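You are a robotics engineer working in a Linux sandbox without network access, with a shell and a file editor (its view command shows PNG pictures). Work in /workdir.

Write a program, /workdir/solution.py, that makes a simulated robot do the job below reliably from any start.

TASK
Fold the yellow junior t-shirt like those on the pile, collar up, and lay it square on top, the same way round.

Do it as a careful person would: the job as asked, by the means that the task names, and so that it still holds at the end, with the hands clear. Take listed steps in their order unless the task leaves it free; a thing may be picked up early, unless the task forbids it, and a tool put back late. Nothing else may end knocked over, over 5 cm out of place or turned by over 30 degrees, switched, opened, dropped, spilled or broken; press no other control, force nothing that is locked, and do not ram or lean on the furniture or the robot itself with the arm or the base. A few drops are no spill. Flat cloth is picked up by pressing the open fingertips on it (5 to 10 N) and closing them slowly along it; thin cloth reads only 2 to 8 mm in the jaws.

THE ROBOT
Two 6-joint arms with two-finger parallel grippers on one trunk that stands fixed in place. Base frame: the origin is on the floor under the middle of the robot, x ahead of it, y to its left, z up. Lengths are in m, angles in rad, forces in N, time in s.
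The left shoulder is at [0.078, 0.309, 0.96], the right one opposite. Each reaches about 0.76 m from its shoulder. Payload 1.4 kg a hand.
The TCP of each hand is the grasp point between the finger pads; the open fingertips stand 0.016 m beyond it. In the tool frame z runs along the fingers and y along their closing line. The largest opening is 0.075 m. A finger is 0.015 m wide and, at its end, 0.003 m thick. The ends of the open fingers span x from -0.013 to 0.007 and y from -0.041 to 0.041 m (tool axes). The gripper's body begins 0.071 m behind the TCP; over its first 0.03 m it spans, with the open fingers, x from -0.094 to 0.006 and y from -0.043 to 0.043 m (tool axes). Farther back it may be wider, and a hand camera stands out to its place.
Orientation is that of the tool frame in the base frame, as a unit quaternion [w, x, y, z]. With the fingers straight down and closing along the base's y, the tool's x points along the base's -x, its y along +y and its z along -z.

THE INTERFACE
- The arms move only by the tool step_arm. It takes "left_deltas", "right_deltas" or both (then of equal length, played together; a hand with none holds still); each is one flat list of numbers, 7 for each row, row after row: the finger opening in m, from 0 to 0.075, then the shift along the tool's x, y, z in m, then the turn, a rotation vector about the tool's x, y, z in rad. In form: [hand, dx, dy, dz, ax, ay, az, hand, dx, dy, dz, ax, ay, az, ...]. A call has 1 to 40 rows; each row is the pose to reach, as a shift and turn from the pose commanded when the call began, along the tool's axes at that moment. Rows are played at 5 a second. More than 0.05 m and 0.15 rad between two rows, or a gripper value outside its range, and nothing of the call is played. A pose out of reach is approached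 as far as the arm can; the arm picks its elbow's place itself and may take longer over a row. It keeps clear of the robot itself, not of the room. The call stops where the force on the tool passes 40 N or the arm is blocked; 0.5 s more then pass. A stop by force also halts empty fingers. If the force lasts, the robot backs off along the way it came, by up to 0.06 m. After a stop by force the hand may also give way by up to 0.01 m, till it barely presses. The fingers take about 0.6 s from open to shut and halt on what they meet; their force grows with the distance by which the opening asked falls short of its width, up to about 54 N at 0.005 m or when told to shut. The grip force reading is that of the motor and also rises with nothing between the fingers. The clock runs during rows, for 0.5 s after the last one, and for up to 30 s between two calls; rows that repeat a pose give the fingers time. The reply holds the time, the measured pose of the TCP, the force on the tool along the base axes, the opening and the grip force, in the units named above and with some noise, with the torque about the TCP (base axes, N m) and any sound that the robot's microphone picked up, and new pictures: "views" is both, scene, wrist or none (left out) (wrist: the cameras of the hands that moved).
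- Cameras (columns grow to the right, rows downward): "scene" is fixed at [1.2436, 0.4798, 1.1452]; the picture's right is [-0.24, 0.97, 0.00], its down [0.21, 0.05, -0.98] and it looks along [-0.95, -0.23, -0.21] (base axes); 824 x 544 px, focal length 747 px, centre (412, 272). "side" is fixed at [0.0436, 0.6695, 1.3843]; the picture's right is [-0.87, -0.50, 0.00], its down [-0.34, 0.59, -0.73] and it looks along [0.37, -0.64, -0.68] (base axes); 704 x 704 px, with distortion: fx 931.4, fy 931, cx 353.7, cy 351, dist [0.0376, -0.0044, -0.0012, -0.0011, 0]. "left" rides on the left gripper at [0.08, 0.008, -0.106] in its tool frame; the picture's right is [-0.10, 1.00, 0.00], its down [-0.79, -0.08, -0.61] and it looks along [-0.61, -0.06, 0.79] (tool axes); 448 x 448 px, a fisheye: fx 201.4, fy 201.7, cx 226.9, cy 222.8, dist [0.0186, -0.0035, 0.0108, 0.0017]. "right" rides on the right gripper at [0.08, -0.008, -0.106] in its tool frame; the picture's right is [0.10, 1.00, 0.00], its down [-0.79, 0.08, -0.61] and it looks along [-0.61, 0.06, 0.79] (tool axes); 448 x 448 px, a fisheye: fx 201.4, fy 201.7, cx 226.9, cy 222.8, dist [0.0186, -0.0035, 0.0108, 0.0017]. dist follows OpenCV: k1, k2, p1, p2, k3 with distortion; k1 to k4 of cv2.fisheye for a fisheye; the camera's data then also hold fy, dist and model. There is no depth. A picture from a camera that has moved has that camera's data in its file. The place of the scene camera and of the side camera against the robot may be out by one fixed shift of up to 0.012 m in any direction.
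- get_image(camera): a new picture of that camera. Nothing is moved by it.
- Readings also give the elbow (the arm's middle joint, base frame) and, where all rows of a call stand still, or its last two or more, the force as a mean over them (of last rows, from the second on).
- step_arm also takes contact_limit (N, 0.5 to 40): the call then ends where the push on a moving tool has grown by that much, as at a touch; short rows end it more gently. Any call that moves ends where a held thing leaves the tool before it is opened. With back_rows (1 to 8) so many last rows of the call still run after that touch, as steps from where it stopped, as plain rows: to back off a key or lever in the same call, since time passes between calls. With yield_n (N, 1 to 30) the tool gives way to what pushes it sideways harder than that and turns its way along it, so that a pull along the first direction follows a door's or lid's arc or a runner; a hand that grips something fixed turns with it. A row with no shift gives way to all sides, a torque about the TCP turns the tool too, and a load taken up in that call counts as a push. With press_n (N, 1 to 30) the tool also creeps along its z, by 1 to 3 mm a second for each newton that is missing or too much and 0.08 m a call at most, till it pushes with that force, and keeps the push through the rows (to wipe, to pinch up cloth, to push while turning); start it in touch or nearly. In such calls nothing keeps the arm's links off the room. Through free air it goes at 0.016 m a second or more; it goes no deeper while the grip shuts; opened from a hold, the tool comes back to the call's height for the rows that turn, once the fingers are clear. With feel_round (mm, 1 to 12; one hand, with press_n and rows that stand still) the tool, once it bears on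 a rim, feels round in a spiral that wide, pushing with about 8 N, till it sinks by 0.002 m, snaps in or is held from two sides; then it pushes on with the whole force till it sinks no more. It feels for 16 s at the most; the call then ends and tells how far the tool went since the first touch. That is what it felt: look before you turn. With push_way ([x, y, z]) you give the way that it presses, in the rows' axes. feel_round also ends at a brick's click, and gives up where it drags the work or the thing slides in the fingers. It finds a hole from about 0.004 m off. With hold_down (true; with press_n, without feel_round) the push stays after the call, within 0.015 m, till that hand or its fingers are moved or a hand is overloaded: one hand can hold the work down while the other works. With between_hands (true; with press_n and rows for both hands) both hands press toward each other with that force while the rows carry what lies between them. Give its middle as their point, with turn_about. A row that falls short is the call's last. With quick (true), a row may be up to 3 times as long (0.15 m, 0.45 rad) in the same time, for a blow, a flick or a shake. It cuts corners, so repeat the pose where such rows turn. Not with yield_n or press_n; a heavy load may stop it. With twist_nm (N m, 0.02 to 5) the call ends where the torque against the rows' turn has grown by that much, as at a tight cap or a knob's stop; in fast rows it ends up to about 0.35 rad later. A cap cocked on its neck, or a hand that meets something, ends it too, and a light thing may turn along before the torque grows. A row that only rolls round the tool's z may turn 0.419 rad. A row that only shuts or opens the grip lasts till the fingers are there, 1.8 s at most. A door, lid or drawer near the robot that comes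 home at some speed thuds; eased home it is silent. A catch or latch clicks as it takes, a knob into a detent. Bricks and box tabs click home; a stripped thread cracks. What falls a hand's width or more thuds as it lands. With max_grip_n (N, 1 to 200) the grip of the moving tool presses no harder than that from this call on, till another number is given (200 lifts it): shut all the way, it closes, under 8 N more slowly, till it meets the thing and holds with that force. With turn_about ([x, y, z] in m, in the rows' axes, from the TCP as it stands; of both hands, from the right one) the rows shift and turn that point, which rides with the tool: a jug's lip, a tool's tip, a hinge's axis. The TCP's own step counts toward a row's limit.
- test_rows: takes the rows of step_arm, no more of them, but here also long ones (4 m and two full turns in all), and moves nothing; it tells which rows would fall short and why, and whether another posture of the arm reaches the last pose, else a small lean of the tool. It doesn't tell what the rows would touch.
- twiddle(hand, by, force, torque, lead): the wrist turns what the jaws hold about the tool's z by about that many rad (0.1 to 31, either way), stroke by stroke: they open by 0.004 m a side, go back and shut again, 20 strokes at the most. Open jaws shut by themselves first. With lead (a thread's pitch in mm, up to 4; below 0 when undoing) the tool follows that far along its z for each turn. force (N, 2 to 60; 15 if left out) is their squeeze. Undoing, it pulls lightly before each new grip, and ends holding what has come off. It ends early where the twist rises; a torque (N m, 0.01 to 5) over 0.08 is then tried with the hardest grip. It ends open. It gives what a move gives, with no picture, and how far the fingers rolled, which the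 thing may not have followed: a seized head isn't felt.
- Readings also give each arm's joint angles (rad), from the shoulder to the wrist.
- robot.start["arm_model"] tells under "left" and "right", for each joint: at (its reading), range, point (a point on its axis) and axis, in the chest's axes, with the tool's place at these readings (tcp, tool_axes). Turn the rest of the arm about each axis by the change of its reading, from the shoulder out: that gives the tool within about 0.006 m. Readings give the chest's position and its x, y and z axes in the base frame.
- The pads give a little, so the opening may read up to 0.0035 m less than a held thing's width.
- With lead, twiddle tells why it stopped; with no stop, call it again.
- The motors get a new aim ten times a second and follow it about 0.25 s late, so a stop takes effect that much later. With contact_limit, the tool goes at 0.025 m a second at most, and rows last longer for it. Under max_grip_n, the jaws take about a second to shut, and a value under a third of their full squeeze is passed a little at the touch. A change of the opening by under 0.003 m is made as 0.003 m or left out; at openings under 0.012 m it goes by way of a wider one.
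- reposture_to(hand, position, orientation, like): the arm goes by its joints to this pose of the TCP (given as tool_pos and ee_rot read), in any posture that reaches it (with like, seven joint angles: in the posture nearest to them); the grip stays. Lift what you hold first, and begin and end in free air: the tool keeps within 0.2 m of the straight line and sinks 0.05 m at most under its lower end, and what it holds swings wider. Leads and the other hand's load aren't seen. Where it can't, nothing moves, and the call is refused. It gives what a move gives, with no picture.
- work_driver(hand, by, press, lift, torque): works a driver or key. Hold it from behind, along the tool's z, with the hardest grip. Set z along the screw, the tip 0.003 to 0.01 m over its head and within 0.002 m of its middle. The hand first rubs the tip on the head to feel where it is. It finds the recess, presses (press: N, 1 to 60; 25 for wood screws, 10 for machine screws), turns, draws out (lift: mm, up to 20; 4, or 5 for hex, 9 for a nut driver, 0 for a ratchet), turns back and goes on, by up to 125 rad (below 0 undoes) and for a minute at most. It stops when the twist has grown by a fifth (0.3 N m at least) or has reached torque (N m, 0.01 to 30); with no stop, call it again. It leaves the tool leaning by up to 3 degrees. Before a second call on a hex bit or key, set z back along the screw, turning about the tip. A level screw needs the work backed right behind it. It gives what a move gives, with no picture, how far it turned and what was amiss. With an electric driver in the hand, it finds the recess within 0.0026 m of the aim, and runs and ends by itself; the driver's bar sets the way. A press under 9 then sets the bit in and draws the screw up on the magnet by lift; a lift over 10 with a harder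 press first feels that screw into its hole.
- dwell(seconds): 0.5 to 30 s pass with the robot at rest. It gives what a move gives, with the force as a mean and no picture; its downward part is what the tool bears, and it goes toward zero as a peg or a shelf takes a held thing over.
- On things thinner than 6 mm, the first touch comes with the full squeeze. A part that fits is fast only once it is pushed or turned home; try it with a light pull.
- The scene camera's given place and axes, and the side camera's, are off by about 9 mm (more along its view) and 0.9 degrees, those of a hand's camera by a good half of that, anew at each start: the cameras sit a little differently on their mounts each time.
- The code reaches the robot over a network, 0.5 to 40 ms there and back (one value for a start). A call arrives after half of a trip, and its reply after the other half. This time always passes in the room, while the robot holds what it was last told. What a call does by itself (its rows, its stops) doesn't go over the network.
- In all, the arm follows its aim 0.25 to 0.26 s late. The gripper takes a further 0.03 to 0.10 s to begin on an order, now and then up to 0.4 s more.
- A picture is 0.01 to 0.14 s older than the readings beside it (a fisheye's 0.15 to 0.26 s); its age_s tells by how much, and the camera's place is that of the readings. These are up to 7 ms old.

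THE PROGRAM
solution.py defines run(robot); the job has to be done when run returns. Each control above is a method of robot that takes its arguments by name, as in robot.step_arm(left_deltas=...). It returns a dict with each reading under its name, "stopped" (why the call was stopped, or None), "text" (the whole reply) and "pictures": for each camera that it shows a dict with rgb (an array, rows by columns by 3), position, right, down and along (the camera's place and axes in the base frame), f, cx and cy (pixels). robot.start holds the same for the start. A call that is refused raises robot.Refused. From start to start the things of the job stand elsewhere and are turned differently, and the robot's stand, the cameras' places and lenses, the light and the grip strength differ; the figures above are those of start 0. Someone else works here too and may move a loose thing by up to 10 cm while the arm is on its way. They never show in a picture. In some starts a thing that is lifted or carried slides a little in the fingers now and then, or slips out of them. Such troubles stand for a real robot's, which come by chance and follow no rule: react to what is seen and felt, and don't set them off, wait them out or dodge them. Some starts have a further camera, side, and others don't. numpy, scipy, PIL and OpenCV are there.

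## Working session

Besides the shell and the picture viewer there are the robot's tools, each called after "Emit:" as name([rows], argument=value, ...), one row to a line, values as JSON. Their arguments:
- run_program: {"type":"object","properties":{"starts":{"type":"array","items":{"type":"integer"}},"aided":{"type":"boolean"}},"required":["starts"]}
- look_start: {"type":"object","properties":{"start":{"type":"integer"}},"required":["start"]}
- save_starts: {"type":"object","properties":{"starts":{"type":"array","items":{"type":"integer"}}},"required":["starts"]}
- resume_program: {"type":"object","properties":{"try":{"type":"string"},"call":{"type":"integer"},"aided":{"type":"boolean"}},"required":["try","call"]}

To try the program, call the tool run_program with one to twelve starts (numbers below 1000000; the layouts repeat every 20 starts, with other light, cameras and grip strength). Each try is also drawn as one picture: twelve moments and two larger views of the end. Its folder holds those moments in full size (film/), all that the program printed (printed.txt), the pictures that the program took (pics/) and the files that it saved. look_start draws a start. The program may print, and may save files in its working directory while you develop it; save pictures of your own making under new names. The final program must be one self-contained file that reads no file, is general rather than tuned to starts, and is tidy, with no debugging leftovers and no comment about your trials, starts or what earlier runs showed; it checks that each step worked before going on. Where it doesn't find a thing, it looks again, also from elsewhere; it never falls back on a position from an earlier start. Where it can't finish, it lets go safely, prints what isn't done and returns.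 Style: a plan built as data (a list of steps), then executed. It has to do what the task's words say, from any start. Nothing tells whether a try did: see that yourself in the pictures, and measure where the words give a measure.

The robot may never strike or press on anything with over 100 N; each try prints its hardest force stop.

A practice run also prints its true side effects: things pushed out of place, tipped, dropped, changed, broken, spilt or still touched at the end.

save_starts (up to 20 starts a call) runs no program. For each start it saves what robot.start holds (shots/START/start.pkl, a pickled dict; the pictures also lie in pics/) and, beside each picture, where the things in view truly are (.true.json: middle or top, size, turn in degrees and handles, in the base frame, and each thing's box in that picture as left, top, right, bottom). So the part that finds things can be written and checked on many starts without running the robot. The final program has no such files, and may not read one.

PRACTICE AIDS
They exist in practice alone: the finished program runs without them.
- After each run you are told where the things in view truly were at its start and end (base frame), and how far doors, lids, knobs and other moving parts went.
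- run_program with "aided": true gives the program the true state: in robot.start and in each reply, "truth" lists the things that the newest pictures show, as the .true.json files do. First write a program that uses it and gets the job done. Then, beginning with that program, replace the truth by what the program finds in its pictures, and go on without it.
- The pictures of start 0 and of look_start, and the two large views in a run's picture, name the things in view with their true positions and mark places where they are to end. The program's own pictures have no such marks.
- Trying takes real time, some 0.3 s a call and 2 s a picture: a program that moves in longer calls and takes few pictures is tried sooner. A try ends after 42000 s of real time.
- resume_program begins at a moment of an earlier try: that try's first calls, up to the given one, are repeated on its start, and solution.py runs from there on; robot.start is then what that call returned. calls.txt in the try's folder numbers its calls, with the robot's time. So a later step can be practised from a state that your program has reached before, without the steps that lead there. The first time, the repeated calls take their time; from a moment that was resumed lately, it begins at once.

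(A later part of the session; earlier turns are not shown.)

```bash
cd /workdir; cat src/a_head.py src/b_arm.py
```

```text
"""Fold the loose t-shirt like those on the pile and lay it square on top."""
import re
from collections import namedtuple

import cv2
import numpy as np
from numpy import radians as rad
from scipy import ndimage
from scipy.optimize import least_squares, minimize
from scipy.spatial import ConvexHull
from scipy.spatial.transform import Rotation

HANDS = ("left", "right")
TABLE = 0.738  # height of the table top
TRAVEL = 0.90  # fingertips at this height clear all that lies on the table
PILE_TOP = 0.802
HALF = np.array([0.1145, 0.0945])  # half the pile's length and width
FOLD_LINE = 0.098  # from the shirt's middle to where its side is folded under
PRINT_LEVEL = 0.793  # height of the print on the pile
# The middles of the print's flag and green from the middle of a folded shirt: toward the collar, to the left.
FLAG, GREEN = np.array([0.003, -0.007, 0.0]), np.array([-0.056, 0.0015, 0.0])
UP = np.array([0.0, 0.0, 1.0])

Pose = namedtuple("Pose", "tip frame")
Place = namedtuple("Place", "middle heading")  # on the table; a shirt's heading points to its collar


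class Setback(Exception):
    """A step did not work and has to be done again."""


class Crumpled(Setback):
    """The shirt has to be opened out anew."""


def other(hand):
    return HANDS[hand == "left"]


def unit(angle):
    return np.stack([np.cos(angle), np.sin(angle), np.zeros_like(angle, float)], -1)


def at(point, z):
    return np.array([point[0], point[1], z])


def bearing(vector):
    return np.arctan2(vector[..., 1], vector[..., 0])


def wrap(angle):
    return (angle + np.pi) % (2 * np.pi) - np.pi


def length(vector):
    return np.linalg.norm(vector, axis=-1)


def combinations(*values):
    """Every combination of the values, as one flat array for each."""
    return [grid.ravel() for grid in np.meshgrid(*values, indexing="ij")]


def select(record, index):
    return type(record)(*(field[index] for field in record))


def turn(axis, angle):
    """Rotation matrices about the base axis 0, 1 or 2."""
    angle = np.asarray(angle, float)
    i, j = (axis + 1) % 3, (axis + 2) % 3
    matrix = np.zeros(angle.shape + (3, 3))
    matrix[..., axis, axis] = 1
    matrix[..., i, i] = matrix[..., j, j] = np.cos(angle)
    matrix[..., j, i] = np.sin(angle)
    matrix[..., i, j] = -np.sin(angle)
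    return matrix


def spin(vector):
    """Rotation matrices from rotation vectors."""
    vector = np.asarray(vector, float)
    return Rotation.from_rotvec(vector.reshape(-1, 3)).as_matrix().reshape(vector.shape + (3,))


def rotvec(first, second):
    """The turn from one frame to another, in the axes of the first."""
    return Rotation.from_matrix(np.swapaxes(first, -1, -2) @ second).as_rotvec()


def downward(yaw, tilt=0.0, toward=None):
    """Fingers down, the camera looking along yaw; then the tips swung by tilt toward a heading."""
    toward = yaw if toward is None else toward
    return turn(2, toward) @ turn(1, -tilt) @ turn(2, yaw - toward) @ np.diag([-1.0, 1.0, -1.0])


def abreast(middle, ahead, width, lean=0.0, tilt=0.0):
    """Both hands side by side, cameras outward, the tips leaning together and tilted ahead."""
    swing = spin(-tilt * unit(ahead + np.pi / 2))
    return {hand: Pose(middle + side * width / 2 * unit(ahead + np.pi / 2),
                       swing @ downward(ahead - side * np.pi / 2, lean))
            for hand, side in zip(HANDS, (1, -1))}
# ---------------------------------------------------------------- the arms

class Arm:
    """Kinematics of one arm. Joints: heading, shoulder, elbow, wrist pitch, wrist yaw, roll."""

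    UPPER, FORE, BEND, WRIST, SHOULDER = 0.264, 0.2522, 0.24, 0.0739, 0.02
    TIP = np.array([-0.003, 0.0, 0.016])  # fingertip from the TCP, tool axes
    HAND = np.array([0.0437, 0.0, 0.1665]) + TIP  # fingertip from the wrist
    LOW = np.array([-2.5, -1.5, 0.0, -1.536, -1.536, -2.059])
    HIGH = np.array([2.5, 2.059, 3.054, 1.536, 1.536, 2.059])
    STIFFNESS = np.array([46.0, 70.0, 65.0, 20.0, 10.0, 4.0])
    # How far friction keeps each joint behind its aim, at least and for the weight it bears; how far it sags.
    FRICTION, FRICTION_BY_WEIGHT, SAG = np.array([[4.8, 2, 9, 8.5, 8, 8], [0, 9.5, 0, 0, 0, 0], [0, 2, 2, 1, 0, 0]]) / 1000
    # Outermost points of the hand from the fingertip: camera, rail ends, motor.
    CORNERS = np.array([[0.086, 0, -0.138], [-0.037, 0.065, -0.116], [-0.037, -0.065, -0.116],
                        [-0.087, 0, -0.116]])
    # The arm as balls: link, centre in the link's axes, radius.
    BALLS = np.array([
        (0, 0, 0, .12, .04), (0, 0, 0, .2, .046), (0, 0, 0, .273, .062),
        (1, -.035, 0, .06, .062), (1, -.032, 0, .121, .04), (1, 0, 0, .186, .036),
        (2, 0, 0, .013, .048), (2, 0, 0, .083, .036), (2, -.069, 0, .076, .034),
        (3, -.047, 0, -.14, .034), (3, -.05, .03, -.095, .028), (3, -.05, -.03, -.095, .028),
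        (3, -.085, 0, -.095, .02), (3, .085, 0, -.13, .018), (3, -.02, 0, -.05, .022),
        (3, 0, 0, -.01, .01)])
    # Errors found by calibration: joint zeros, sag under weight, camera turn, camera shift, base shift.
    USUAL = np.r_[np.zeros(6), rad([0, 0.25, -1.3, 0.6, 0.5, 0]), np.zeros(9)]
    SPREAD = np.r_[[0.04] * 6, rad([0.01, 0.1, 0.4, 0.3, 0.5, 0.3]), [0.007] * 3, [0.004] * 3, [0.01] * 3]

    def __init__(self, hand):
        self.nominal_base = np.array([0.06, 0.3 if hand == "left" else -0.3, 0.96])
        self.errors = self.USUAL.copy()
        self.parked = self.solve(self.base * [1, 1.4, 1] + [0.3, 0, 0], downward(0))[0]

    @property
    def base(self):
        return self.nominal_base + self.errors[18:]

    def links(self, q):
        """Origin and frame of upper arm, forearm, wrist and hand (the last at the fingertip)."""
        heading = turn(2, q[..., 0])
        upper = heading @ turn(1, q[..., 1])
        fore = upper @ turn(1, q[..., 2] - self.BEND)
        wrist = upper @ turn(1, q[..., 2] + q[..., 3])
        tool = wrist @ turn(0, -q[..., 4]) @ turn(2, q[..., 5])
        shoulder = self.base + self.SHOULDER * heading[..., 0]
        elbow = shoulder + self.UPPER * upper[..., 2]
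        hinge = elbow + self.FORE * fore[..., 2]
        tip = hinge + self.WRIST * wrist[..., 2] + tool @ self.HAND
        return [Pose(shoulder, upper), Pose(elbow, fore), Pose(hinge, wrist), Pose(tip, tool)]

    def pose(self, q):
        return self.links(q)[3]

    def solve(self, tip, frame):
        """Joints for a pose, and the arm's length that is left to spare."""
        wrist = tip - frame @ self.HAND - self.base
        heading = np.arctan2(wrist[..., 1], wrist[..., 0])
        local = turn(2, -heading) @ frame
        pitch = np.arctan2(local[..., 0, 2], local[..., 2, 2]) % (2 * np.pi)
        local = turn(1, -pitch) @ local
        yaw = np.arcsin(np.clip(local[..., 1, 2], -1, 1))
        roll = np.arctan2(-local[..., 0, 1], local[..., 0, 0])
        out = np.hypot(wrist[..., 0], wrist[..., 1]) - self.SHOULDER - self.WRIST * np.sin(pitch)
        up = wrist[..., 2] - self.WRIST * np.cos(pitch)
        span = np.hypot(out, up)
        bend = np.arccos(np.clip((span ** 2 - self.UPPER ** 2 - self.FORE ** 2)
                                 / (2 * self.UPPER * self.FORE), -1, 1))
        shoulder = np.arctan2(out, up) - np.arctan2(self.FORE * np.sin(bend),
                                                    self.UPPER + self.FORE * np.cos(bend))
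        elbow = bend + self.BEND
        q = np.stack([heading, shoulder, elbow, pitch - shoulder - elbow, yaw, roll], -1)
        return q, self.UPPER + self.FORE - span

    def freedom(self, q, spare, tip, frame):
        """How far a posture is from joint limits, full stretch and the robot's own beam."""
        read = q - self.errors[:6]
        limits = np.minimum(read - self.LOW, self.HIGH - read).min(-1)
        points = tip[..., None, :] + np.vstack([self.CORNERS, np.zeros(3)]) @ np.swapaxes(frame, -1, -2)
        beam = np.maximum(points[..., 0] - 0.185, abs(points[..., 1]) - 0.53).min(-1)
        wrist = (tip - frame @ self.HAND - [0.205, np.inf, 0.89]).max(-1)
        return np.minimum(limits, 8 * np.minimum(spare, np.minimum(beam, wrist)))

    def postures(self, tip, frame):
        """Joints, frames and freedom for poses, the roll being given up where it runs out."""
        roll = self.solve(tip, frame)[0][..., 5] - self.errors[5]
        frame = frame @ turn(2, np.clip(roll, -1.93, 1.93) - roll)
        q, spare = self.solve(tip, frame)
        return q, frame, self.freedom(q, spare, np.broadcast_to(tip, q.shape[:-1] + (3,)), frame)

    def balls(self, q):
        """The balls' centres where the robot itself takes them to be."""
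        links = self.links(q - self.errors[:6])
        return np.stack([links[int(b[0])].tip + links[int(b[0])].frame @ b[1:4] for b in self.BALLS], -2) - self.errors[18:]

    def axes(self, q):
        """A point on each joint's axis, and its direction."""
        upper, fore, wrist, hand = self.links(q)
        centre = wrist.tip + self.WRIST * wrist.frame[..., 2]
        across = upper.frame[..., 1]
        return (np.stack([self.base + 0 * centre, upper.tip, fore.tip, wrist.tip, centre, centre], -2),
                np.stack([UP + 0 * centre, across, across, across, -wrist.frame[..., 0],
                          hand.frame[..., 2]], -2))

    def torques(self, q, point, force):
        points, directions = self.axes(q)
        return (np.cross(point[..., None, :] - points, force) * directions).sum(-1)

    def weight(self, q):
        """The torque of the arm's weight in each joint, as a share of its usual size."""
        points = self.axes(q)[0]
        hand = points[..., 4, :] + self.pose(q).frame @ [0.005, 0, 0.05]
        masses = [(points[..., 1:3, :].mean(-2), 1.4, 2), (points[..., 2:4, :].mean(-2), 1.0, 3),
                  (points[..., 4, :], 0.8, 4), (hand, 0.7, 6)]
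        total = sum(self.torques(q, centre, -9.8 * mass * UP) * (np.arange(6) < borne_by)
                    for centre, mass, borne_by in masses)
        return total / [1, 8, 5, 1, 0.5, 0.5]

    def misreading(self, q):
        """True joint angles less those that the motors read."""
        return self.errors[:6] + self.errors[6:12] * self.weight(q)

    def as_read(self, q):
        return q - self.misreading(q - self.misreading(q))

    def pressing(self, q, force):
        """The aim under which the soft arm stays at q and pushes with that force."""
        return q + self.torques(q, self.pose(q).tip, force[..., None, :]) / self.STIFFNESS

    def trailing(self, path):
        """By how much the joints stay short of their aim along a path, from its second posture on."""
        senses = np.tanh(np.diff(path, axis=0) / (0.3 * length(np.diff(self.pose(path).tip, axis=0))[:, None] + 1e-6))
        return np.vstack([np.zeros(6), (self.FRICTION + self.FRICTION_BY_WEIGHT * self.weight(path[1:])) * senses - self.SAG])


def gap(left, right):
    """Clearance between two arms given as balls."""
    radii = Arm.BALLS[:, 4]
    distance = np.linalg.norm(left[..., :, None, :] - right[..., None, :, :], axis=-1)
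    return (distance - radii[:, None] - radii).min((-1, -2))


class Motion:
    """Moves the arms. Poses are true ones; what the motors are told is corrected for their errors."""

    LEANS = rad(np.array([(out, side) for out in np.arange(-40, 105, 4) for side in np.arange(-32, 33, 8)]))
    GAP = 0.028
    log = staticmethod(lambda *a: None)  # DEV
    trace = []  # DEV
    CLEAR = 0.003

    def __init__(self, robot):
        self.robot = robot
        self.reply = robot.start
        self.arms = {hand: Arm(hand) for hand in HANDS}
        self.aim = {hand: self.reading(hand) for hand in HANDS}
        self.jaws = {hand: min(0.075, self.opening(hand)) for hand in HANDS}

    def reading(self, hand):
        w, x, y, z = self.reply[hand + "_ee_rot"]
        frame = Rotation.from_quat([x, y, z, w]).as_matrix()
        arm = self.arms[hand]
        return arm.solve(self.reply[hand + "_tool_pos"] + frame @ Arm.TIP + arm.errors[18:], frame)[0]

    def opening(self, hand):
        return self.reply[hand + "_opening"]

    def aimed(self, hand):
        return self.aim[hand] + self.arms[hand].misreading(self.aim[hand])

    def reached(self, hand):
        q = self.reading(hand)
        return q + self.arms[hand].misreading(q)

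    def pose(self, hand):
        return self.arms[hand].pose(self.aimed(hand))

    def tip(self, hand):
        return self.arms[hand].pose(self.reached(hand)).tip

    def lag(self, hand):
        return self.tip(hand) - self.pose(hand).tip

    def height(self, hand):
        return self.tip(hand)[2]

    def play(self, rows, jaws=None, views="none", tries=3, **options):
        """Send rows of joint angles; jaws is one opening, or one for each row."""
        count = len(next(iter(rows.values())))
        deltas, ends = {}, {}
        for hand, q in rows.items():
            arm = self.arms[hand]
            aims = arm.as_read(np.asarray(q)[:40])
            openings = np.broadcast_to(self.jaws[hand] if jaws is None else jaws, count)[:40]
            start, poses = arm.pose(self.aim[hand]), arm.pose(aims)
            shift = (poses.tip - start.tip - (poses.frame - start.frame) @ Arm.TIP) @ start.frame
            deltas[hand + "_deltas"] = np.column_stack([openings, shift, rotvec(start.frame, poses.frame)]).ravel().tolist()
            ends[hand] = aims[-1], float(openings[-1])
        self.reply = self.robot.step_arm(views=views if count <= 40 else "none", **deltas, **options)
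        stopped, short = self.reply["stopped"], re.search(r"out of reach.*?row (\d+)", self.reply["text"])
        for hand, (aim, opening) in ends.items():
            self.aim[hand], self.jaws[hand] = aim, opening
            if stopped or short:
                self.aim_anew(hand, settle=not stopped)
        if stopped or (short and not tries):
            raise Setback(f"a move ended early ({stopped or 'out of reach'})")
        if short or count > 40:
            first, lead = (min(int(short[1]), count - 1), 3) if short else (40, 1)
            rest = {hand: [*np.linspace(self.aimed(hand), q[first], lead + 1)[1:], *q[first + 1:]] for hand, q in rows.items()}
            if np.ndim(jaws):
                jaws = [jaws[first]] * lead + list(jaws[first + 1:])
            self.play(rest, jaws, views, tries - bool(short), **options)

    def aim_anew(self, hand, settle):
        """Take up the aim from where the hand is; after a pose out of reach the robot has to be told so."""
        self.aim[hand] = self.reading(hand)
        if settle:
            try:
                position, orientation, like = (np.asarray(self.reply[f"{hand}_{name}"]).tolist()
                                               for name in ("tool_pos", "ee_rot", "joint angles"))
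                self.reply = self.robot.reposture_to(hand=hand, position=position, orientation=orientation, like=like)
            except self.robot.Refused:
                pass

    def follow(self, paths, speed, hold=0, **options):
        """Play closely spaced joint paths at a steady pace."""
        pace = 1e-6
        for hand, q in paths.items():
            tip, frame = self.arms[hand].pose(q)
            shifts = np.linalg.norm(np.diff(tip - frame @ Arm.TIP, axis=0), axis=1)
            turns = np.linalg.norm(rotvec(frame[:-1], frame[1:]), axis=1)
            pace = np.maximum(pace, np.maximum(shifts / (speed / 5), turns / 0.13))
        clock = np.r_[0, np.cumsum(pace)]
        count = int(np.ceil(clock[-1]))
        times = np.arange(1, count + hold + 1) / count * clock[-1]
        self.play({hand: np.column_stack([np.interp(times, clock, joint) for joint in q.T])
                   for hand, q in paths.items()}, **options)

    def options(self, hand, pose, level, before=None):
        """Postures that lean away from a pose, with the cost of each."""
        arm = self.arms[hand]
        heading = bearing(pose.tip - arm.base)
        leans = self.LEANS @ [unit(heading - np.pi / 2), unit(heading)]
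        q, frame, freedom = arm.postures(pose.tip, spin(leans) @ pose.frame)
        lowest = pose.tip[2] + (frame[:, 2] @ Arm.CORNERS.T).min(-1)
        fault = 40 * np.maximum(0, 0.1 - freedom) + 150 * np.maximum(0, TABLE + 0.025 - lowest)
        cost = self.LEANS ** 2 @ [1, 1.5] + level * frame[:, 2, 1] ** 2 + fault
        if before is not None:
            cost = cost + 0.3 * ((q - before) ** 2).sum(-1)
        return q, cost

    def parking(self):
        """The one posture of each hand that is out of the way."""
        return {hand: (arm.parked[None], np.zeros(1)) for hand, arm in self.arms.items()}

    def pick(self, options):
        """The cheapest of the hands' postures that keep the arms apart, and their cost."""
        best = []
        for hand in HANDS:
            q, cost = options.get(hand, (self.aimed(hand)[None], np.zeros(1)))
            order = np.argsort(cost)[:60]
            best.append((q[order], cost[order]))
        for count in (1, 12, 60):
            left, right = (self.arms[hand].balls(q[:count]) for hand, (q, _) in zip(HANDS, best))
            tight = np.maximum(0, self.GAP - gap(left[:, None], right[None]))
            if not tight.all():
                break
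        total = best[0][1][:count, None] + best[1][1][None, :count] + 150 * tight
        picks = np.unravel_index(total.argmin(), total.shape)
        return {hand: q[i] for hand, (q, _), i in zip(HANDS, best, picks) if hand in options}, total.min()

    def choose(self, poses, level=0.0, before=None):
        """Joints as near to the poses as reach and room allow, and their cost."""
        return self.pick({hand: self.options(hand, pose, level, before and before[hand])
                          for hand, pose in poses.items()})

    def carry(self, waypoints, speed=0.15, exact=False, **options):
        """Move the fingertips along straight lines through waypoints, each a pose for each hand."""
        last = {hand: self.pose(hand) for hand in waypoints[0]}
        chosen = [{hand: self.aimed(hand) for hand in last}]
        for goal in waypoints:
            shifts = {hand: goal[hand].tip - last[hand].tip for hand in last}
            turns = {hand: rotvec(last[hand].frame, goal[hand].frame) for hand in last}
            count = int(max(length(shifts[hand]) / 0.03 + length(turns[hand]) / 0.25 for hand in last)) + 1
            for share in np.arange(1, count + 1) / count:
                poses = {hand: Pose(tip + share * shifts[hand], frame @ spin(share * turns[hand]))
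                         for hand, (tip, frame) in last.items()}
                chosen.append(self.choose(poses, before=chosen[-1])[0])
            last = goal
        paths = {hand: np.array([q[hand] for q in chosen]) for hand in last}
        self.follow({hand: q + exact * self.arms[hand].trailing(q) for hand, q in paths.items()}, speed, **options)

    def sweep(self, hand, poses, forces, speed, steer=0.0):
        """Move a fingertip exactly from pose to pose, making up for friction, for the forces it exerts,
        and for that share of its drift."""
        arm, start, before, drift = self.arms[hand], self.reached(hand), np.zeros(3), np.zeros(3)
        for tip, frame, force in zip(*poses, forces):
            end = arm.solve(tip - drift, frame)[0]
            q = arm.solve(np.linspace(arm.pose(start).tip, tip - drift, 9), arm.pose(np.linspace(start, end, 9)).frame)[0]
            aims = arm.pressing(q, np.linspace(before, force, 9)) + arm.trailing(q)
            self.follow({hand: np.vstack([self.aimed(hand), aims[1:]])}, speed)
            start, before, drift = end, force, np.clip(drift + steer * (self.tip(hand) - tip), -0.012, 0.012)
            self.trace.append((hand, self.tip(hand), tip))  # DEV

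    def sink(self, hand):
        """Lower a hand in small steps till it stands on the table; gives the height read there."""
        for step in range(7):
            before, (tip, frame) = self.height(hand), self.pose(hand)
            self.play({hand: [self.arms[hand].solve(tip - 0.006 * UP, frame)[0]]})
            self.log('    sink %.4f' % (before - self.height(hand)))  # DEV
            if step and before - self.height(hand) < 0.003 and before < TABLE + 0.02:
                break
        return self.height(hand)

    def push(self, hand, poses, forces):
        """Feel for the table, then go through these poses and forces, just clear of it."""
        self.jaws[hand] = 0.002
        self.hover({hand: select(poses, 0)})
        tip, frame = select(poses, [0, 0])
        self.sweep(hand, Pose(tip + np.outer([0.05, 0.013], UP), frame), np.zeros((2, 3)), 0.08)
        level = self.sink(hand) - tip[0, 2]
        self.log('    level %.4f' % level)  # DEV
        poses = Pose(poses.tip + (self.CLEAR + (level if -0.008 < level < 0.016 else 0)) * UP, poses.frame)
        self.trace.clear()  # DEV
        self.sweep(hand, poses, forces, 0.06, 0.7)
        self.report({hand: (poses, forces)})  # DEV
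        self.rise([hand])

    def drag(self, hand, spot, way, distance, force):
        """Press the closed fingertips on what lies at a pose, and draw them along in short steps, ever harder till they move."""
        self.jaws[hand] = 0.002
        self.hover({hand: spot})
        self.touch({hand: spot})
        arm, start, gone, pull = self.arms[hand], self.tip(hand), -0.01, 0.0
        while gone < distance - 0.008 and pull < 17:
            aim = arm.pressing(arm.solve(start + (gone + 0.01) * way, spot.frame)[0], pull * way - force * UP)
            self.follow({hand: np.array([self.aimed(hand), aim])}, 0.08)
            before, gone = gone, (self.tip(hand) - start) @ way
            pull += gone - before < 0.006
        self.log('    dragged', pull, self.tip(hand) - start)  # DEV
        self.follow({hand: np.array([self.aimed(hand), self.reached(hand)])}, 0.1)
        self.rise([hand])

    def shift(self, shifts, speed=0.15, **options):
        """Move hands by a vector each, without turning them."""
        poses = {hand: self.pose(hand) for hand in shifts}
        self.carry([{hand: Pose(tip + shifts[hand], frame) for hand, (tip, frame) in poses.items()}],
                   speed, **options)

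    def glide(self, joints, **options):
        """Go through free air by the joints, on a route that keeps the arms apart and off the work."""
        start = {hand: self.aimed(hand) for hand in HANDS}
        goal = {**start, **joints}
        parked = {hand: arm.parked for hand, arm in self.arms.items()}
        detours = [[], [{**start, "left": goal["left"]}], [{**start, "right": goal["right"]}],
                   [{**start, "left": parked["left"]}, {**goal, "left": parked["left"]}],
                   [{**start, "right": parked["right"]}, {**goal, "right": parked["right"]}], [parked]]
        routes = []
        for detour in detours:
            stops = [start, *detour, goal]
            paths = {hand: np.vstack([np.linspace(a[hand], b[hand], 30) for a, b in zip(stops, stops[1:])])
                     for hand in HANDS}
            routes.append((self.hazard(paths), len(routes), paths))
            if routes[-1][0] < 0.002:
                break
        paths = min(routes)[2]
        self.follow({hand: q for hand, q in paths.items() if hand in joints or np.ptp(q, axis=0).any()},
                    0.22, **options)

    def hazard(self, paths):
        """By how much a route comes too near the other arm, the robot's beam or the work."""
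        def worse(values, enough):
            return max(0, min(enough, values[0], values[-1]) - values.min())

        total = worse(gap(*(self.arms[hand].balls(paths[hand]) for hand in HANDS)), self.GAP)
        for hand, q in paths.items():
            tip, frame = self.arms[hand].pose(q)
            total += worse(tip[:, 2], TRAVEL - 0.03) + worse(self.arms[hand].freedom(q, 1, tip, frame), 0.05)
        return total

    def hover(self, spots):
        """Go to above these poses; a hand with none goes out of the way."""
        options = self.parking()
        for hand, (tip, frame) in spots.items():
            options[hand] = self.options(hand, Pose(at(tip, max(TRAVEL - 0.01, tip[2] + 0.05)), frame), 0)
        self.glide(self.pick(options)[0])

    def rise(self, hands):
        self.shift({hand: max(0.02, TRAVEL - self.pose(hand).tip[2]) * UP for hand in hands}, 0.12)

    def touch(self, spots):
        """Lower the fingertips till they meet what lies at these poses; gives how they trailed in the air."""
        self.carry([{hand: Pose(tip + 0.03 * UP, frame) for hand, (tip, frame) in spots.items()}], 0.12, hold=1)
        lags = {hand: self.lag(hand) for hand in spots}
        free = dict(spots)
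        for height in np.arange(0.002, -0.035, -0.008):
            self.follow({hand: np.array([self.aimed(hand), self.arms[hand].solve(tip - lags[hand] + height * UP, frame)[0]])
                         for hand, (tip, frame) in free.items()}, 0.06)
            free = {hand: spot for hand, spot in free.items() if (self.lag(hand) - lags[hand])[2] < 0.004}
            if not free:
                return lags
        raise Setback("the fingertips met nothing")

    def levelled(self, spots, pile):
        """Poses near these, clear of the pile, in which both fingertips of each hand are on one level, and their cost."""
        options, twists = self.parking(), rad([0, -20, 20, -40, 40])
        for hand, (tip, frame) in spots.items():
            q, costs = zip(*(self.options(hand, Pose(tip, turn(2, twist) @ frame), 12) for twist in twists))
            q, costs = np.concatenate(q), (costs + 1.5 * twists[:, None] ** 2).ravel()
            frames = self.arms[hand].pose(q).frame
            overhang = frames[..., 2] @ frame[:, 0]  # the fingers' wide backs would catch cloth
            corners = tip + Arm.CORNERS @ frames.transpose(0, 2, 1)
            bump = np.minimum(pile.depth(corners) + 0.04, PILE_TOP + 0.035 - corners[..., 2]).max(1)
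            options[hand] = q, costs + 5 * np.maximum(0, overhang - 0.35) + 150 * np.maximum(0, bump)
        joints, cost = self.pick(options)
        return {hand: self.arms[hand].pose(joints[hand]) for hand in spots}, cost

    def pinch(self, spots, jaws, force=8.0):
        """Press the open fingertips on the cloth at these poses and close them along it."""
        self.jaws.update(dict.fromkeys(spots, jaws))
        self.hover(spots)
        lags = self.touch(spots)
        rows = {}
        for hand, (tip, frame) in spots.items():
            arm = self.arms[hand]
            tip = at(tip, min(self.height(hand), tip[2] + 0.008)) - lags[hand] * [1, 1, 0.5]
            aim = arm.pressing(arm.solve(tip, frame)[0], -force * UP)
            rows[hand] = [(self.aimed(hand) + aim) / 2] + [aim - [0, 0.0005 * row, 0, 0, 0, 0] for row in range(7)]
        self.play(rows, [jaws] * 2 + [0] * 6, max_grip_n=40)

    def pat(self, point, pile):
        """Press lightly on a point on the pile, with the hand that reaches it best."""
        spots, _ = min((self.levelled({hand: Pose(point, downward(bearing(point - arm.base)))}, pile)
                        for hand, arm in self.arms.items()), key=lambda choice: choice[1])
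        self.jaws.update(dict.fromkeys(spots, 0.03))
        self.hover(spots)
        self.carry([spots], 0.06, hold=5)
        self.log('    pat', [(h, self.height(h) - PILE_TOP) for h in spots])  # DEV
        self.rise(spots)

    def tension(self):
        """By how much the cloth between the hands holds them back."""
        across = self.pose("left").tip - self.pose("right").tip
        return (self.lag("right") - self.lag("left")) @ across / length(across)

    def let_go(self, hands, jaws=0.03):
        """Open the fingers, draw them back out of the cloth and rise."""
        self.play({hand: [self.aimed(hand)] * 3 for hand in hands}, jaws)
        self.shift({hand: -0.05 * self.pose(hand).frame[:, 2] for hand in hands}, 0.1)
        self.rise(hands)
```

```bash
cd /workdir; cat src/c_view.py src/d_find.py
```

```text
# ---------------------------------------------------------------- the hand cameras

class Lens:
    """A hand camera: its fisheye and where it rides on the hand."""

    JAWS = 0.015  # pictures are taken at this opening
    # The outline of the own gripper in the picture.
    GRIPPER = np.array([[200, 187], [250, 187], [264, 214], [305, 258], [318, 295], [345, 315], [347, 358],
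                        [305, 380], [310, 448], [150, 448], [155, 382], [116, 358], [114, 318], [140, 292],
                        [150, 258], [188, 215]])

    def __init__(self, picture, hand):
        self.centre, self.focal = np.array([picture["cx"], picture["cy"]]), np.array([picture["f"], picture["fy"]])
        self.distortion = [*picture["dist"][::-1], 1]
        axes = Rotation.from_matrix(np.column_stack([picture[k] for k in ("right", "down", "along")])).as_matrix()
        self.mount = Pose((picture["position"] - hand.tip) @ hand.frame, hand.frame.T @ axes)
        self.sight = self.rays(np.indices(picture["rgb"].shape[:2])[::-1].transpose(1, 2, 0))
        self.clear = cv2.fillPoly((self.sight[..., 2] > np.cos(1.09)).astype(np.uint8), [self.GRIPPER], 0)

    def bend(self, angle):
        return angle * np.polyval(self.distortion, angle ** 2)

    def rays(self, pixels):
        """Unit rays in the camera's axes."""
        flat = (pixels - self.centre) / self.focal
        seen = length(flat)[..., None] + 1e-12
        angles = np.linspace(0, 1.4, 400)
        angle = np.interp(seen, self.bend(angles), angles)
        return np.concatenate([np.sin(angle) * flat / seen, np.cos(angle)], -1)

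    def pixels(self, rays):
        radius = length(rays[..., :2])[..., None] + 1e-12
        angle = np.minimum(np.arctan2(radius, rays[..., 2:]), 1.6)
        return self.bend(angle) * rays[..., :2] / radius * self.focal + self.centre

    def vantages(self, arm, points, over):
        """Postures for a look at the points from above a spot, with the cost of each."""
        shifts = np.arange(-0.15, 0.16, 0.05)
        yaw, tilt, x, y, z = combinations(rad(np.arange(-90, 91, 30)), rad(np.arange(-15, 61, 15)),
                                          shifts, shifts, [1.04, 1.09, 1.14])
        heading = bearing(over - arm.base)
        places = at(over, 0) + np.column_stack([x, y, z])
        frames = downward(heading + yaw, tilt, heading)
        tips = places - frames @ self.mount.tip
        q, _, freedom = arm.postures(tips, frames)
        pixels = self.pixels((points - places[:, None]) @ frames @ self.mount.frame)
        depth = cv2.distanceTransform(np.pad(self.clear, 1), cv2.DIST_L2, 3)[1:-1, 1:-1]
        shown = np.minimum(1, cv2.remap(depth, pixels.astype(np.float32), None, cv2.INTER_LINEAR) / 20).mean(1)
        fault = 40 * np.maximum(0, 0.15 - freedom) + 100 * np.maximum(0, TRAVEL - tips[:, 2])
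        return q, 3 * (1 - shown) + 12 * (x ** 2 + y ** 2) + z - 1 + 0.02 * yaw ** 2 + fault


class View:
    """A picture from a hand camera, with the camera's true place."""

    def __init__(self, hand, lens, rgb, readings, arms):
        self.hand, self.lens, self.rgb, self.q = hand, lens, rgb, readings[hand]
        self.weight = arms[hand].weight(self.q)
        tip, frame = arms[hand].pose(self.q)
        self.position, self.axes = tip + frame @ lens.mount.tip, frame @ lens.mount.frame
        self.clear = self.unobstructed(readings, arms)
        self.yellow, self.red, self.green = self.colours()

    def pixels(self, points):
        return self.lens.pixels((points - self.position) @ self.axes)

    def sample(self, image, points):
        """The image's values where the points (a grid of them) appear."""
        return cv2.remap(image.astype(np.float32), self.pixels(points).astype(np.float32), None, cv2.INTER_LINEAR)

    def ground(self, pixels, z):
        """The points at height z that the pixels show."""
        rays = self.lens.rays(np.asarray(pixels, float)) @ self.axes.T
        return self.position + rays * (z - self.position[2]) / np.minimum(rays[..., 2:], -1e-3)

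    def unobstructed(self, readings, arms):
        """The pixels that show neither the lens's rim nor the robot's arms."""
        clear = self.lens.clear > 0
        arm, q = arms[other(self.hand)], readings[other(self.hand)]
        for centre, radius in zip(arm.balls(q + arm.errors[:6]), Arm.BALLS[:, 4] + 0.025):
            local = (centre - self.position) @ self.axes
            distance = np.linalg.norm(local)
            clear &= self.lens.sight @ local < np.sqrt(max(distance ** 2 - radius ** 2, 0))
        return clear

    def colours(self):
        """Masks of the shirts and of the red and the green of their print, with the colour cast taken out."""
        rgb = cv2.GaussianBlur(self.rgb, (0, 0), 0.7).astype(np.float32) + 4
        below = self.clear & (self.lens.sight @ self.axes[2] < -0.4)
        pale = below & (rgb.min(-1) > 0.7 * rgb.max(-1))
        grey = np.median(rgb[pale], axis=0) if pale.sum() > 500 else np.full(3, 128.0)
        red, green, blue = np.moveaxis(rgb / grey, -1, 0)
        strongest = np.maximum(red, green)
        limit = np.where(rgb.max(-1) > 250, 0.85, 0.62)
        yellow = self.clear & (strongest > 0.16) & ((blue < limit * strongest) | (red < 0.88 * green))
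        holes, _ = ndimage.label(ndimage.binary_fill_holes(yellow) & ~yellow)
        yellow |= (np.bincount(holes.ravel()) < 200)[holes]
        inner = ndimage.binary_erosion(yellow)
        tone = np.log(red / green)
        tone -= np.median(tone[inner & below]) if (inner & below).sum() > 500 else 0.18
        return yellow, inner & (tone > 0.27), inner & (tone < -0.19)

    def landmarks(self):
        """Rays and descriptors of landmarks, and whether each belongs to the room rather than a shirt."""
        grey = cv2.createCLAHE(2, (4, 4)).apply(cv2.cvtColor(self.rgb, cv2.COLOR_RGB2GRAY))
        points, looks = cv2.SIFT_create(700, contrastThreshold=0.02).detectAndCompute(grey, self.clear.astype(np.uint8))
        pixels = np.array([point.pt for point in points]).reshape(-1, 2) - 0.25
        looks = np.sqrt(looks / looks.sum(1, keepdims=True)) if points else np.zeros((0, 128))
        near_cloth = ndimage.binary_dilation(self.yellow, iterations=8)
        return self.lens.rays(pixels), looks, ~near_cloth[tuple(pixels.astype(int).T[::-1])]


def shared_landmarks(first, second, landmarks):
    """Pairs of rays under which two views see the same landmarks."""
    (rays, looks, _), (other_rays, other_looks, _) = landmarks[first], landmarks[second]
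    if min(len(rays), len(other_rays)) < 6:
        return np.zeros((0, 2, 3))
    likeness = looks @ other_looks.T
    index, partner = np.arange(len(likeness)), likeness.argmax(1)
    mutual = likeness.argmax(0)[partner] == index
    best = likeness[index, partner]
    likeness[index, partner] = 0
    pairs = np.stack([rays, other_rays[partner]], 1)
    baseline = second.position - first.position
    miss = (np.cross(baseline, pairs[:, 0] @ first.axes.T) * (pairs[:, 1] @ second.axes.T)).sum(1)
    good = mutual & (1 - best < 0.55 * (1 - likeness.max(1))) & (abs(miss) < 0.16 * length(baseline))
    return pairs[good][:50] if good.sum() >= 6 and length(baseline) > 0.04 else pairs[:0]


def fingertip_ray(views):
    """The ray to the point between the fingertips, which stay dark in all pictures of one camera."""
    left, top = 186, 170
    lit = np.percentile([view.rgb[top:top + 62, left:left + 80].max(-1) for view in views], 80, axis=0)
    lit = cv2.resize(lit, None, fx=4, fy=4, interpolation=cv2.INTER_CUBIC)
    labels, count = ndimage.label(lit < (np.percentile(lit[-50:], 20) + np.percentile(lit[:100], 25)) / 2)
    if count < 2:
        return None
    ends = []
    for label in np.argsort(np.bincount(labels.ravel())[1:])[-2:] + 1:
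        rows, columns = np.nonzero(labels == label)
        ends.append([columns[rows < rows.min() + 16].mean(), rows.min()])
    ends = (np.array(ends) + 0.5) / 4 - 0.5 + [left, top]
    return views[0].lens.rays(ends.mean(0)) if 18 < abs(ends[0, 0] - ends[1, 0]) < 34 else None


class Calibration:
    """Finds the arms' errors from landmarks that several pictures share."""

    EDGE = np.array([0.010, 0.0, 0.0])  # the fingertips' edge that the camera sees, from their middle

    def __init__(self, arms):
        self.arms = arms
        self.views = []
        self.landmarks = {}
        self.links = np.zeros((0, 2), int)
        self.rays = np.zeros((0, 2, 3))
        self.fingertips = {}
        self.ties = []

    def forget_shirts(self):
        """Drop the landmarks on the shirts, which may have moved since."""
        self.landmarks = {view: [part[marks[2]] for part in marks] for view, marks in self.landmarks.items()}

    def add(self, view):
        self.landmarks[view] = view.landmarks()
        for number, earlier in enumerate(self.views):
            pairs = shared_landmarks(earlier, view, self.landmarks)
            self.rays = np.concatenate([self.rays, pairs])
            self.links = np.concatenate([self.links, np.tile([number, len(self.views)], (len(pairs), 1))])
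        self.views.append(view)

    def tie(self, views, pixels, z):
        """Note that these pixels all show one point on the level z."""
        if len(views) > 1:
            self.ties.append(([self.views.index(view) for view in views],
                              np.array([view.lens.rays(pixel) for view, pixel in zip(views, pixels)]), z))

    def cameras(self, errors, views):
        """Places and axes of the cameras under these errors, and how far the fingertips are misread."""
        places, axes, offsets = np.zeros((len(views), 3)), np.zeros((len(views), 3, 3)), np.zeros((len(views), 3))
        for hand, own in zip(HANDS, errors.reshape(2, -1)):
            index = [i for i, view in enumerate(views) if view.hand == hand]
            if index:
                q, weight = np.array([views[i].q for i in index]), np.array([views[i].weight for i in index])
                mount = views[index[0]].lens.mount
                tip, tool = self.arms[hand].pose(q + own[:6] + own[6:12] * weight)
                places[index] = tip + tool @ (mount.tip + own[15:18]) + own[18:] - self.arms[hand].errors[18:]
                axes[index] = tool @ spin(own[12:15]) @ mount.frame
                offsets[index] = tip + own[18:] - self.arms[hand].pose(q).tip
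        return places, axes, offsets

    def misses(self, places, axes):
        """By what angle each pair of rays fails to meet."""
        rays = np.einsum("nkij,nkj->nki", axes[self.links], self.rays)
        normals = np.cross((places[self.links[:, 1]] - places[self.links[:, 0]])[:, None], rays)
        return (normals[:, 0] * rays[:, 1]).sum(1) / np.sqrt((normals ** 2).sum((1, 2)) + 1e-9)

    def tie_misses(self, places, axes):
        """By what angles the rays to each tied point pass it."""
        misses = [np.zeros(0)]
        for index, rays, z in self.ties:
            rays = np.einsum("nij,nj->ni", axes[index], rays)
            ranges = (z - places[index, 2:]) / rays[:, 2:]
            point = np.average(places[index] + ranges * rays, axis=0, weights=ranges[:, 0] ** -4)
            misses.append((np.cross(rays, point - places[index]) / ranges).ravel())
        return np.concatenate(misses)

    def fingertip_misses(self, errors):
        """By how far each camera's ray to its own fingertips passes them."""
        misses = []
        for hand, own in zip(HANDS, errors.reshape(2, -1)):
            mount, ray = self.fingertips[hand]
            if ray is not None:
                misses.extend(np.cross(spin(own[12:15]) @ mount.frame @ ray, self.EDGE - mount.tip - own[15:18]))
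        return np.array(misses)

    def fit(self, tolerances=(0.06, 0.03, 0.015, 0.008, 0.006, 0.005, 0.005)):
        usual, spread = np.tile(Arm.USUAL, 2), np.tile(Arm.SPREAD, 2)
        for hand in HANDS:
            if hand not in self.fingertips:
                views = [view for view in self.views if view.hand == hand]
                self.fingertips[hand] = views[0].lens.mount, fingertip_ray(views)

        def residuals(errors):
            places, axes, offsets = self.cameras(errors, self.views)
            return np.r_[self.misses(places, axes) / 0.005, self.tie_misses(places, axes) / 0.002,
                         offsets.ravel() / 0.004 / np.sqrt(len(offsets)),
                         self.fingertip_misses(errors) / 0.0007, (errors - usual) / spread]

        errors = np.concatenate([self.arms[hand].errors for hand in HANDS])
        matched = len(self.links)
        tied = matched + sum(rays.size for _, rays, _ in self.ties)
        for tolerance in tolerances:
            now = residuals(errors)
            slopes = np.array([residuals(errors + 1e-4 * step) - now for step in np.diag(spread)]) / 1e-4
            trust = np.ones(len(now))
            trust[:matched] = (1 + (now[:matched] * 0.005 / tolerance) ** 2) ** -2
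            trust[matched:tied] = 1 / (1 + abs(now[matched:tied]) * 0.002 / tolerance)
            errors = errors - spread * np.linalg.solve((slopes * trust) @ slopes.T, (slopes * trust) @ now)
        for hand, own in zip(HANDS, errors.reshape(2, -1)):
            self.arms[hand].errors = own
        self.place(self.views)

    def place(self, views):
        errors = np.concatenate([self.arms[hand].errors for hand in HANDS])
        for view, position, axes, _ in zip(views, *self.cameras(errors, views)):
            view.position, view.axes = position, axes
# ---------------------------------------------------------------- finding things

def disc(radius):
    return np.hypot(*np.mgrid[-radius:radius + 1, -radius:radius + 1]) < radius + 0.5


class Plot:
    """A square grid on the table, for pictures from above."""

    def __init__(self, middle, reach, cell):
        self.middle, self.cell = at(middle, 0), cell
        steps = np.arange(-reach, reach + cell / 2, cell)
        self.points = self.middle + np.stack(np.meshgrid(steps, steps, [0.0], indexing="ij"), -1)[:, :, 0]

    def seen(self, views, images, z):
        """Each view's image on the level z; not a number where that view is blocked."""
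        points = self.points + z * UP
        return np.array([np.where(view.sample(view.clear, points) > 0.99, view.sample(image, points), np.nan)
                         for view, image in zip(views, images)])

    def cloth(self, views, z):
        """The cells on the level z that look yellow from everywhere."""
        seen = self.seen(views, [view.yellow for view in views], z)
        return (seen > 0.5).any(0) & ~(seen <= 0.5).any(0)


class Outline:
    """The convex outline of points on the table."""

    def __init__(self, points):
        self.edges = ConvexHull(np.asarray(points)[:, :2]).equations

    def depth(self, points):
        """How far points lie inside; below zero, outside."""
        return -(points[..., :2] @ self.edges[:, :2].T + self.edges[:, 2]).max(-1)


def find_table(views, pile):
    """The table top: the rectangle round the area about the shirts that looks smooth from all sides."""
    plot = Plot(pile, 1.0, 0.005)
    logs = plot.seen(views, [np.log(view.rgb.mean(-1) + 8) for view in views], TABLE)
    slopes = np.sort(np.hypot(*np.gradient(ndimage.gaussian_filter(logs, (0, 1, 1), truncate=2), axis=(1, 2))), 0)
    slope = np.take_along_axis(slopes, np.isfinite(slopes).sum(0)[None] // 2 % len(views), 0)[0]
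    near, ahead = length(plot.points - plot.middle) < 0.45, plot.points[..., 0] > 0.17
    labels, _ = ndimage.label(ndimage.binary_opening(ahead & (slope < 3 * np.nanpercentile(slope[near], 20)), disc(6)))
    top = labels == np.bincount(labels[near & (labels > 0)]).argmax()
    top |= plot.cloth(views, TABLE) & near & ahead & (length(plot.points - plot.middle) < 0.16)
    return Outline(cv2.boxPoints(cv2.minAreaRect(plot.points[top][:, :2].astype(np.float32))))


def rectangle(place, back, front, half_width):
    """Points round a rectangle about a place, or about many."""
    along, across = combinations([back, (back + front) / 2, front], [-half_width, 0, half_width])
    offsets = np.column_stack([along, across, np.zeros(9)])
    return np.asarray(place.middle)[..., None, :] + offsets @ turn(2, -np.asarray(place.heading))


def pile_points(place):
    return rectangle(place, -HALF[0], *HALF)


Print = namedtuple("Print", "view flag green")  # a view, and the pixels of the flag and of the green under it


def blobs(view, mask, z, least, most):
    """The pixels that show the middles of the mask's patches whose area on the level z fits."""
    labels, count = ndimage.label(mask)
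    rim = ndimage.binary_dilation(~view.clear, iterations=3)
    for label, box in enumerate(ndimage.find_objects(labels), 1):
        rows, columns = np.array(np.nonzero(labels[box] == label)) + [[box[0].start], [box[1].start]]
        if len(rows) >= 6 and not rim[rows, columns].any():
            pixels = np.column_stack([columns, rows])
            points = view.ground(pixels, z)
            areas = abs(np.cross(view.ground(pixels + [1, 0], z) - points, view.ground(pixels + [0, 1], z) - points)[:, 2])
            if least < areas.sum() < most:
                yield view.pixels(areas @ points / areas.sum())


def prints(views, z, near, within):
    """Every sight of the shirts' print near a spot, taken to lie on the level z."""
    found = []
    for view in views:
        green = ndimage.binary_fill_holes(ndimage.binary_closing(view.green))
        greens = list(blobs(view, green, z, 0.0011, 0.0035))
        for flag in blobs(view, view.red, z, 0.0002, 0.0016):
            point = view.ground(flag, z)
            found += [Print(view, flag, spot) for spot in greens
                      if 0.046 < length(point - view.ground(spot, z)) < 0.07 and length(point - at(near, z)) < within]
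    return found


def place_of(sights, z):
    """Where a folded shirt lies, from sights of its print; near sights count most."""
    flags, greens = (np.array([sight.view.ground(sight[part], z) for sight in sights]) for part in (1, 2))
    weights = np.linalg.norm(flags - [sight.view.position for sight in sights], axis=1) ** -4.0
    flag, green = (np.average(points, axis=0, weights=weights) for points in (flags, greens))
    heading = bearing(flag - green) - bearing(FLAG - GREEN)
    return Place(at(flag - turn(2, heading) @ FLAG, 0), wrap(heading))


def agreeing(sights, z):
    """The largest group of sights that show the print at one place."""
    flags = np.array([sight.view.ground(sight.flag, z) for sight in sights]).reshape(-1, 3)
    close = np.linalg.norm(flags[:, None] - flags, axis=-1) < 0.045
    return [sight for sight, member in zip(sights, max(close, key=sum, default=[])) if member]


def relief(views, plot):
    """The height of the cloth on the pile: for each cell, the level on which the views' shading agrees best."""
    levels = PILE_TOP + np.arange(-0.016, 0.07, 0.002)
    shades = [np.log(view.rgb[..., :2].mean(-1) + 8) for view in views]
    scores = []
    for z in levels:
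        points, patterns = plot.points + z * UP, []
        for view, shade in zip(views, shades):
            pattern = view.sample(shade, points)
            pattern -= ndimage.gaussian_filter(pattern, 2)
            patterns.append(view.sample(view.yellow, points) * pattern / np.sqrt(ndimage.gaussian_filter(pattern ** 2, 2) + 1e-5))
        scores.append(np.sum(patterns, 0) ** 2 - np.sum(np.square(patterns), 0))
    scores = ndimage.gaussian_filter(np.array(scores), (0.8, 2.5, 2.5))
    heights = np.where(scores.max(0) > 1.4, levels[scores.argmax(0)], levels[0])
    return ndimage.grey_opening(ndimage.median_filter(heights, 7), footprint=disc(4))


def bulges(views, pile):
    """The spots where the shirt on the pile stands up, the highest first."""
    plot = Plot(pile.middle, 0.17, 0.002)
    excess = np.maximum(0, relief(views, plot) - PILE_TOP - 0.031)
    excess = ndimage.gaussian_filter(excess, 2) * (excess > 0) * (Outline(pile_points(pile)).depth(plot.points) > 0.012)
    spots = []
    while excess.any():
        spots.append(plot.points[np.unravel_index(excess.argmax(), excess.shape)])
        excess[length(plot.points - spots[-1]) < 0.045] = 0
    return spots


def rim(plot, cloth, step=0.002):
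    """Evenly spaced points round the largest patch, anticlockwise, as complex numbers."""
    cells = max(cv2.findContours(cloth.astype(np.uint8), cv2.RETR_EXTERNAL, cv2.CHAIN_APPROX_NONE)[0], key=len)[:, 0]
    points = ndimage.gaussian_filter1d(plot.points[cells[:, 1], cells[:, 0]] @ [1, 1j, 0], 1, mode="wrap")
    points = np.r_[points, points[0]]
    way = np.r_[0, np.cumsum(abs(np.diff(points)))]
    return np.interp(np.arange(0, way[-1], step), way, points)


def flat(number):
    """The point or direction on the table that a complex number stands for."""
    return np.stack([number.real, number.imag, 0 * number.real], -1)


def right_angles(points, step=0.002):
    """Where a rim makes a clean right angle: the corner, the ways of its long and short leg, and the misfit."""
    found = []
    for points, left in ((points, 1j), (points[::-1], -1j)):
        offsets = np.arange(-32, 20)
        ideal = np.where(offsets < 0, 1, left) * offsets * step
        parts = points[(np.arange(len(points))[:, None] + offsets) % len(points)]
        ways = np.exp(1j * np.angle(parts @ (ideal - ideal.mean()).conj()))
        corners = parts.mean(1) - ways * ideal.mean()
        misfits = np.sqrt((abs(parts - corners[:, None] - ways[:, None] * ideal) ** 2).mean(1))
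        best = (misfits == ndimage.minimum_filter1d(misfits, 21, mode="wrap")) & (misfits < 0.003)
        found += zip(corners[best], -ways[best], left * ways[best], misfits[best])
    return found


class Shape:
    """The loose shirt as seen from above."""

    def __init__(self, views, plot, table, pile):
        self.plot, self.table = plot, table
        room = (table.depth(plot.points) > -0.06) & (Outline(pile_points(pile)).depth(plot.points) < -0.012)
        labels, _ = ndimage.label(ndimage.binary_opening(plot.cloth(views, TABLE + 0.004) & room, disc(round(0.004 / plot.cell))))
        self.cloth = ndimage.binary_fill_holes(labels == 1 + np.bincount(labels.ravel(), minlength=2)[1:].argmax())
        self.area = self.cloth.sum() * plot.cell ** 2
        if self.area < 0.01:
            raise Setback("the loose shirt is not in sight")
        self.sights = ndimage.binary_dilation(self.cloth, iterations=25) & (
            plot.seen(views, [view.yellow for view in views], TABLE + 0.004) > 0.5)
        self.rim = rim(plot, self.cloth)
        self.middle = plot.points[self.cloth].mean(0)

    def cuff(self):
        """A corner that lies flat and looks square from most sides, and the ways of its long and short edge."""
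        found = [angle for sight in self.sights if (sight & self.cloth).sum() > 700
                 for angle in right_angles(rim(self.plot, sight)) if abs(angle[0] - self.rim).min() < 0.018]
        if not found:
            return None
        corners, longs, shorts, misfits = map(np.array, zip(*found))
        votes = ((abs(corners[:, None] - corners) < 0.02) & (abs(longs[:, None] - longs) < 0.3)
                 & (abs(shorts[:, None] - shorts) < 0.3)) / (1 + (misfits / 0.0012) ** 2)
        return [flat(np.average(part, weights=max(votes, key=sum))) for part in (corners, longs, shorts)]

    def end(self, heading):
        """The left and the right corner of the end that points against this heading."""
        points = flat(self.rim)
        along = points @ unit(heading)
        points = points[along < along.min() + 0.14]
        return [points[(points @ unit(heading + side * 0.75 * np.pi)).argmax()] for side in (1, -1)]

    def around(self, place):
        """The rim as seen from a place: ahead and to the left, as complex numbers."""
        return (self.rim - place.middle @ [1, 1j, 0]) * np.exp(-1j * place.heading)

    def squared(self, place):
        """The place, turned square to the shirt's straight edges behind it."""
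        points = self.around(place)
        slants = np.angle((np.roll(points, 15) - np.roll(points, -15)) ** 4) / 4
        edges = (points.real < -0.06) & (abs(slants) < 0.3) & (self.table.depth(flat(self.rim)) > 0.015)
        return Place(place.middle, place.heading + (np.median(slants[edges]) if edges.any() else 0))

    def span(self, place, band):
        """How far the shirt reaches back and ahead along a band through a place."""
        points = self.around(place)
        points = points[abs(points.imag) < band].real
        return (points.min(), points.max()) if len(points) else (0.0, 0.0)

    def covers(self, place, back, front, half_width):
        """The share that the shirt covers of a rectangle about a place, as far as that is on the table."""
        inside = Outline(rectangle(place, back, front, half_width)).depth(self.plot.points) > 0
        return self.cloth[inside & (self.table.depth(self.plot.points) > 0.015)].mean()

    def outermost(self, heading):
        points = flat(self.rim)
        return points[(points @ unit(heading)).argmax()]

    def farthest(self, point):
        points = flat(self.rim)
        return points[length(points - point).argmax()]
```

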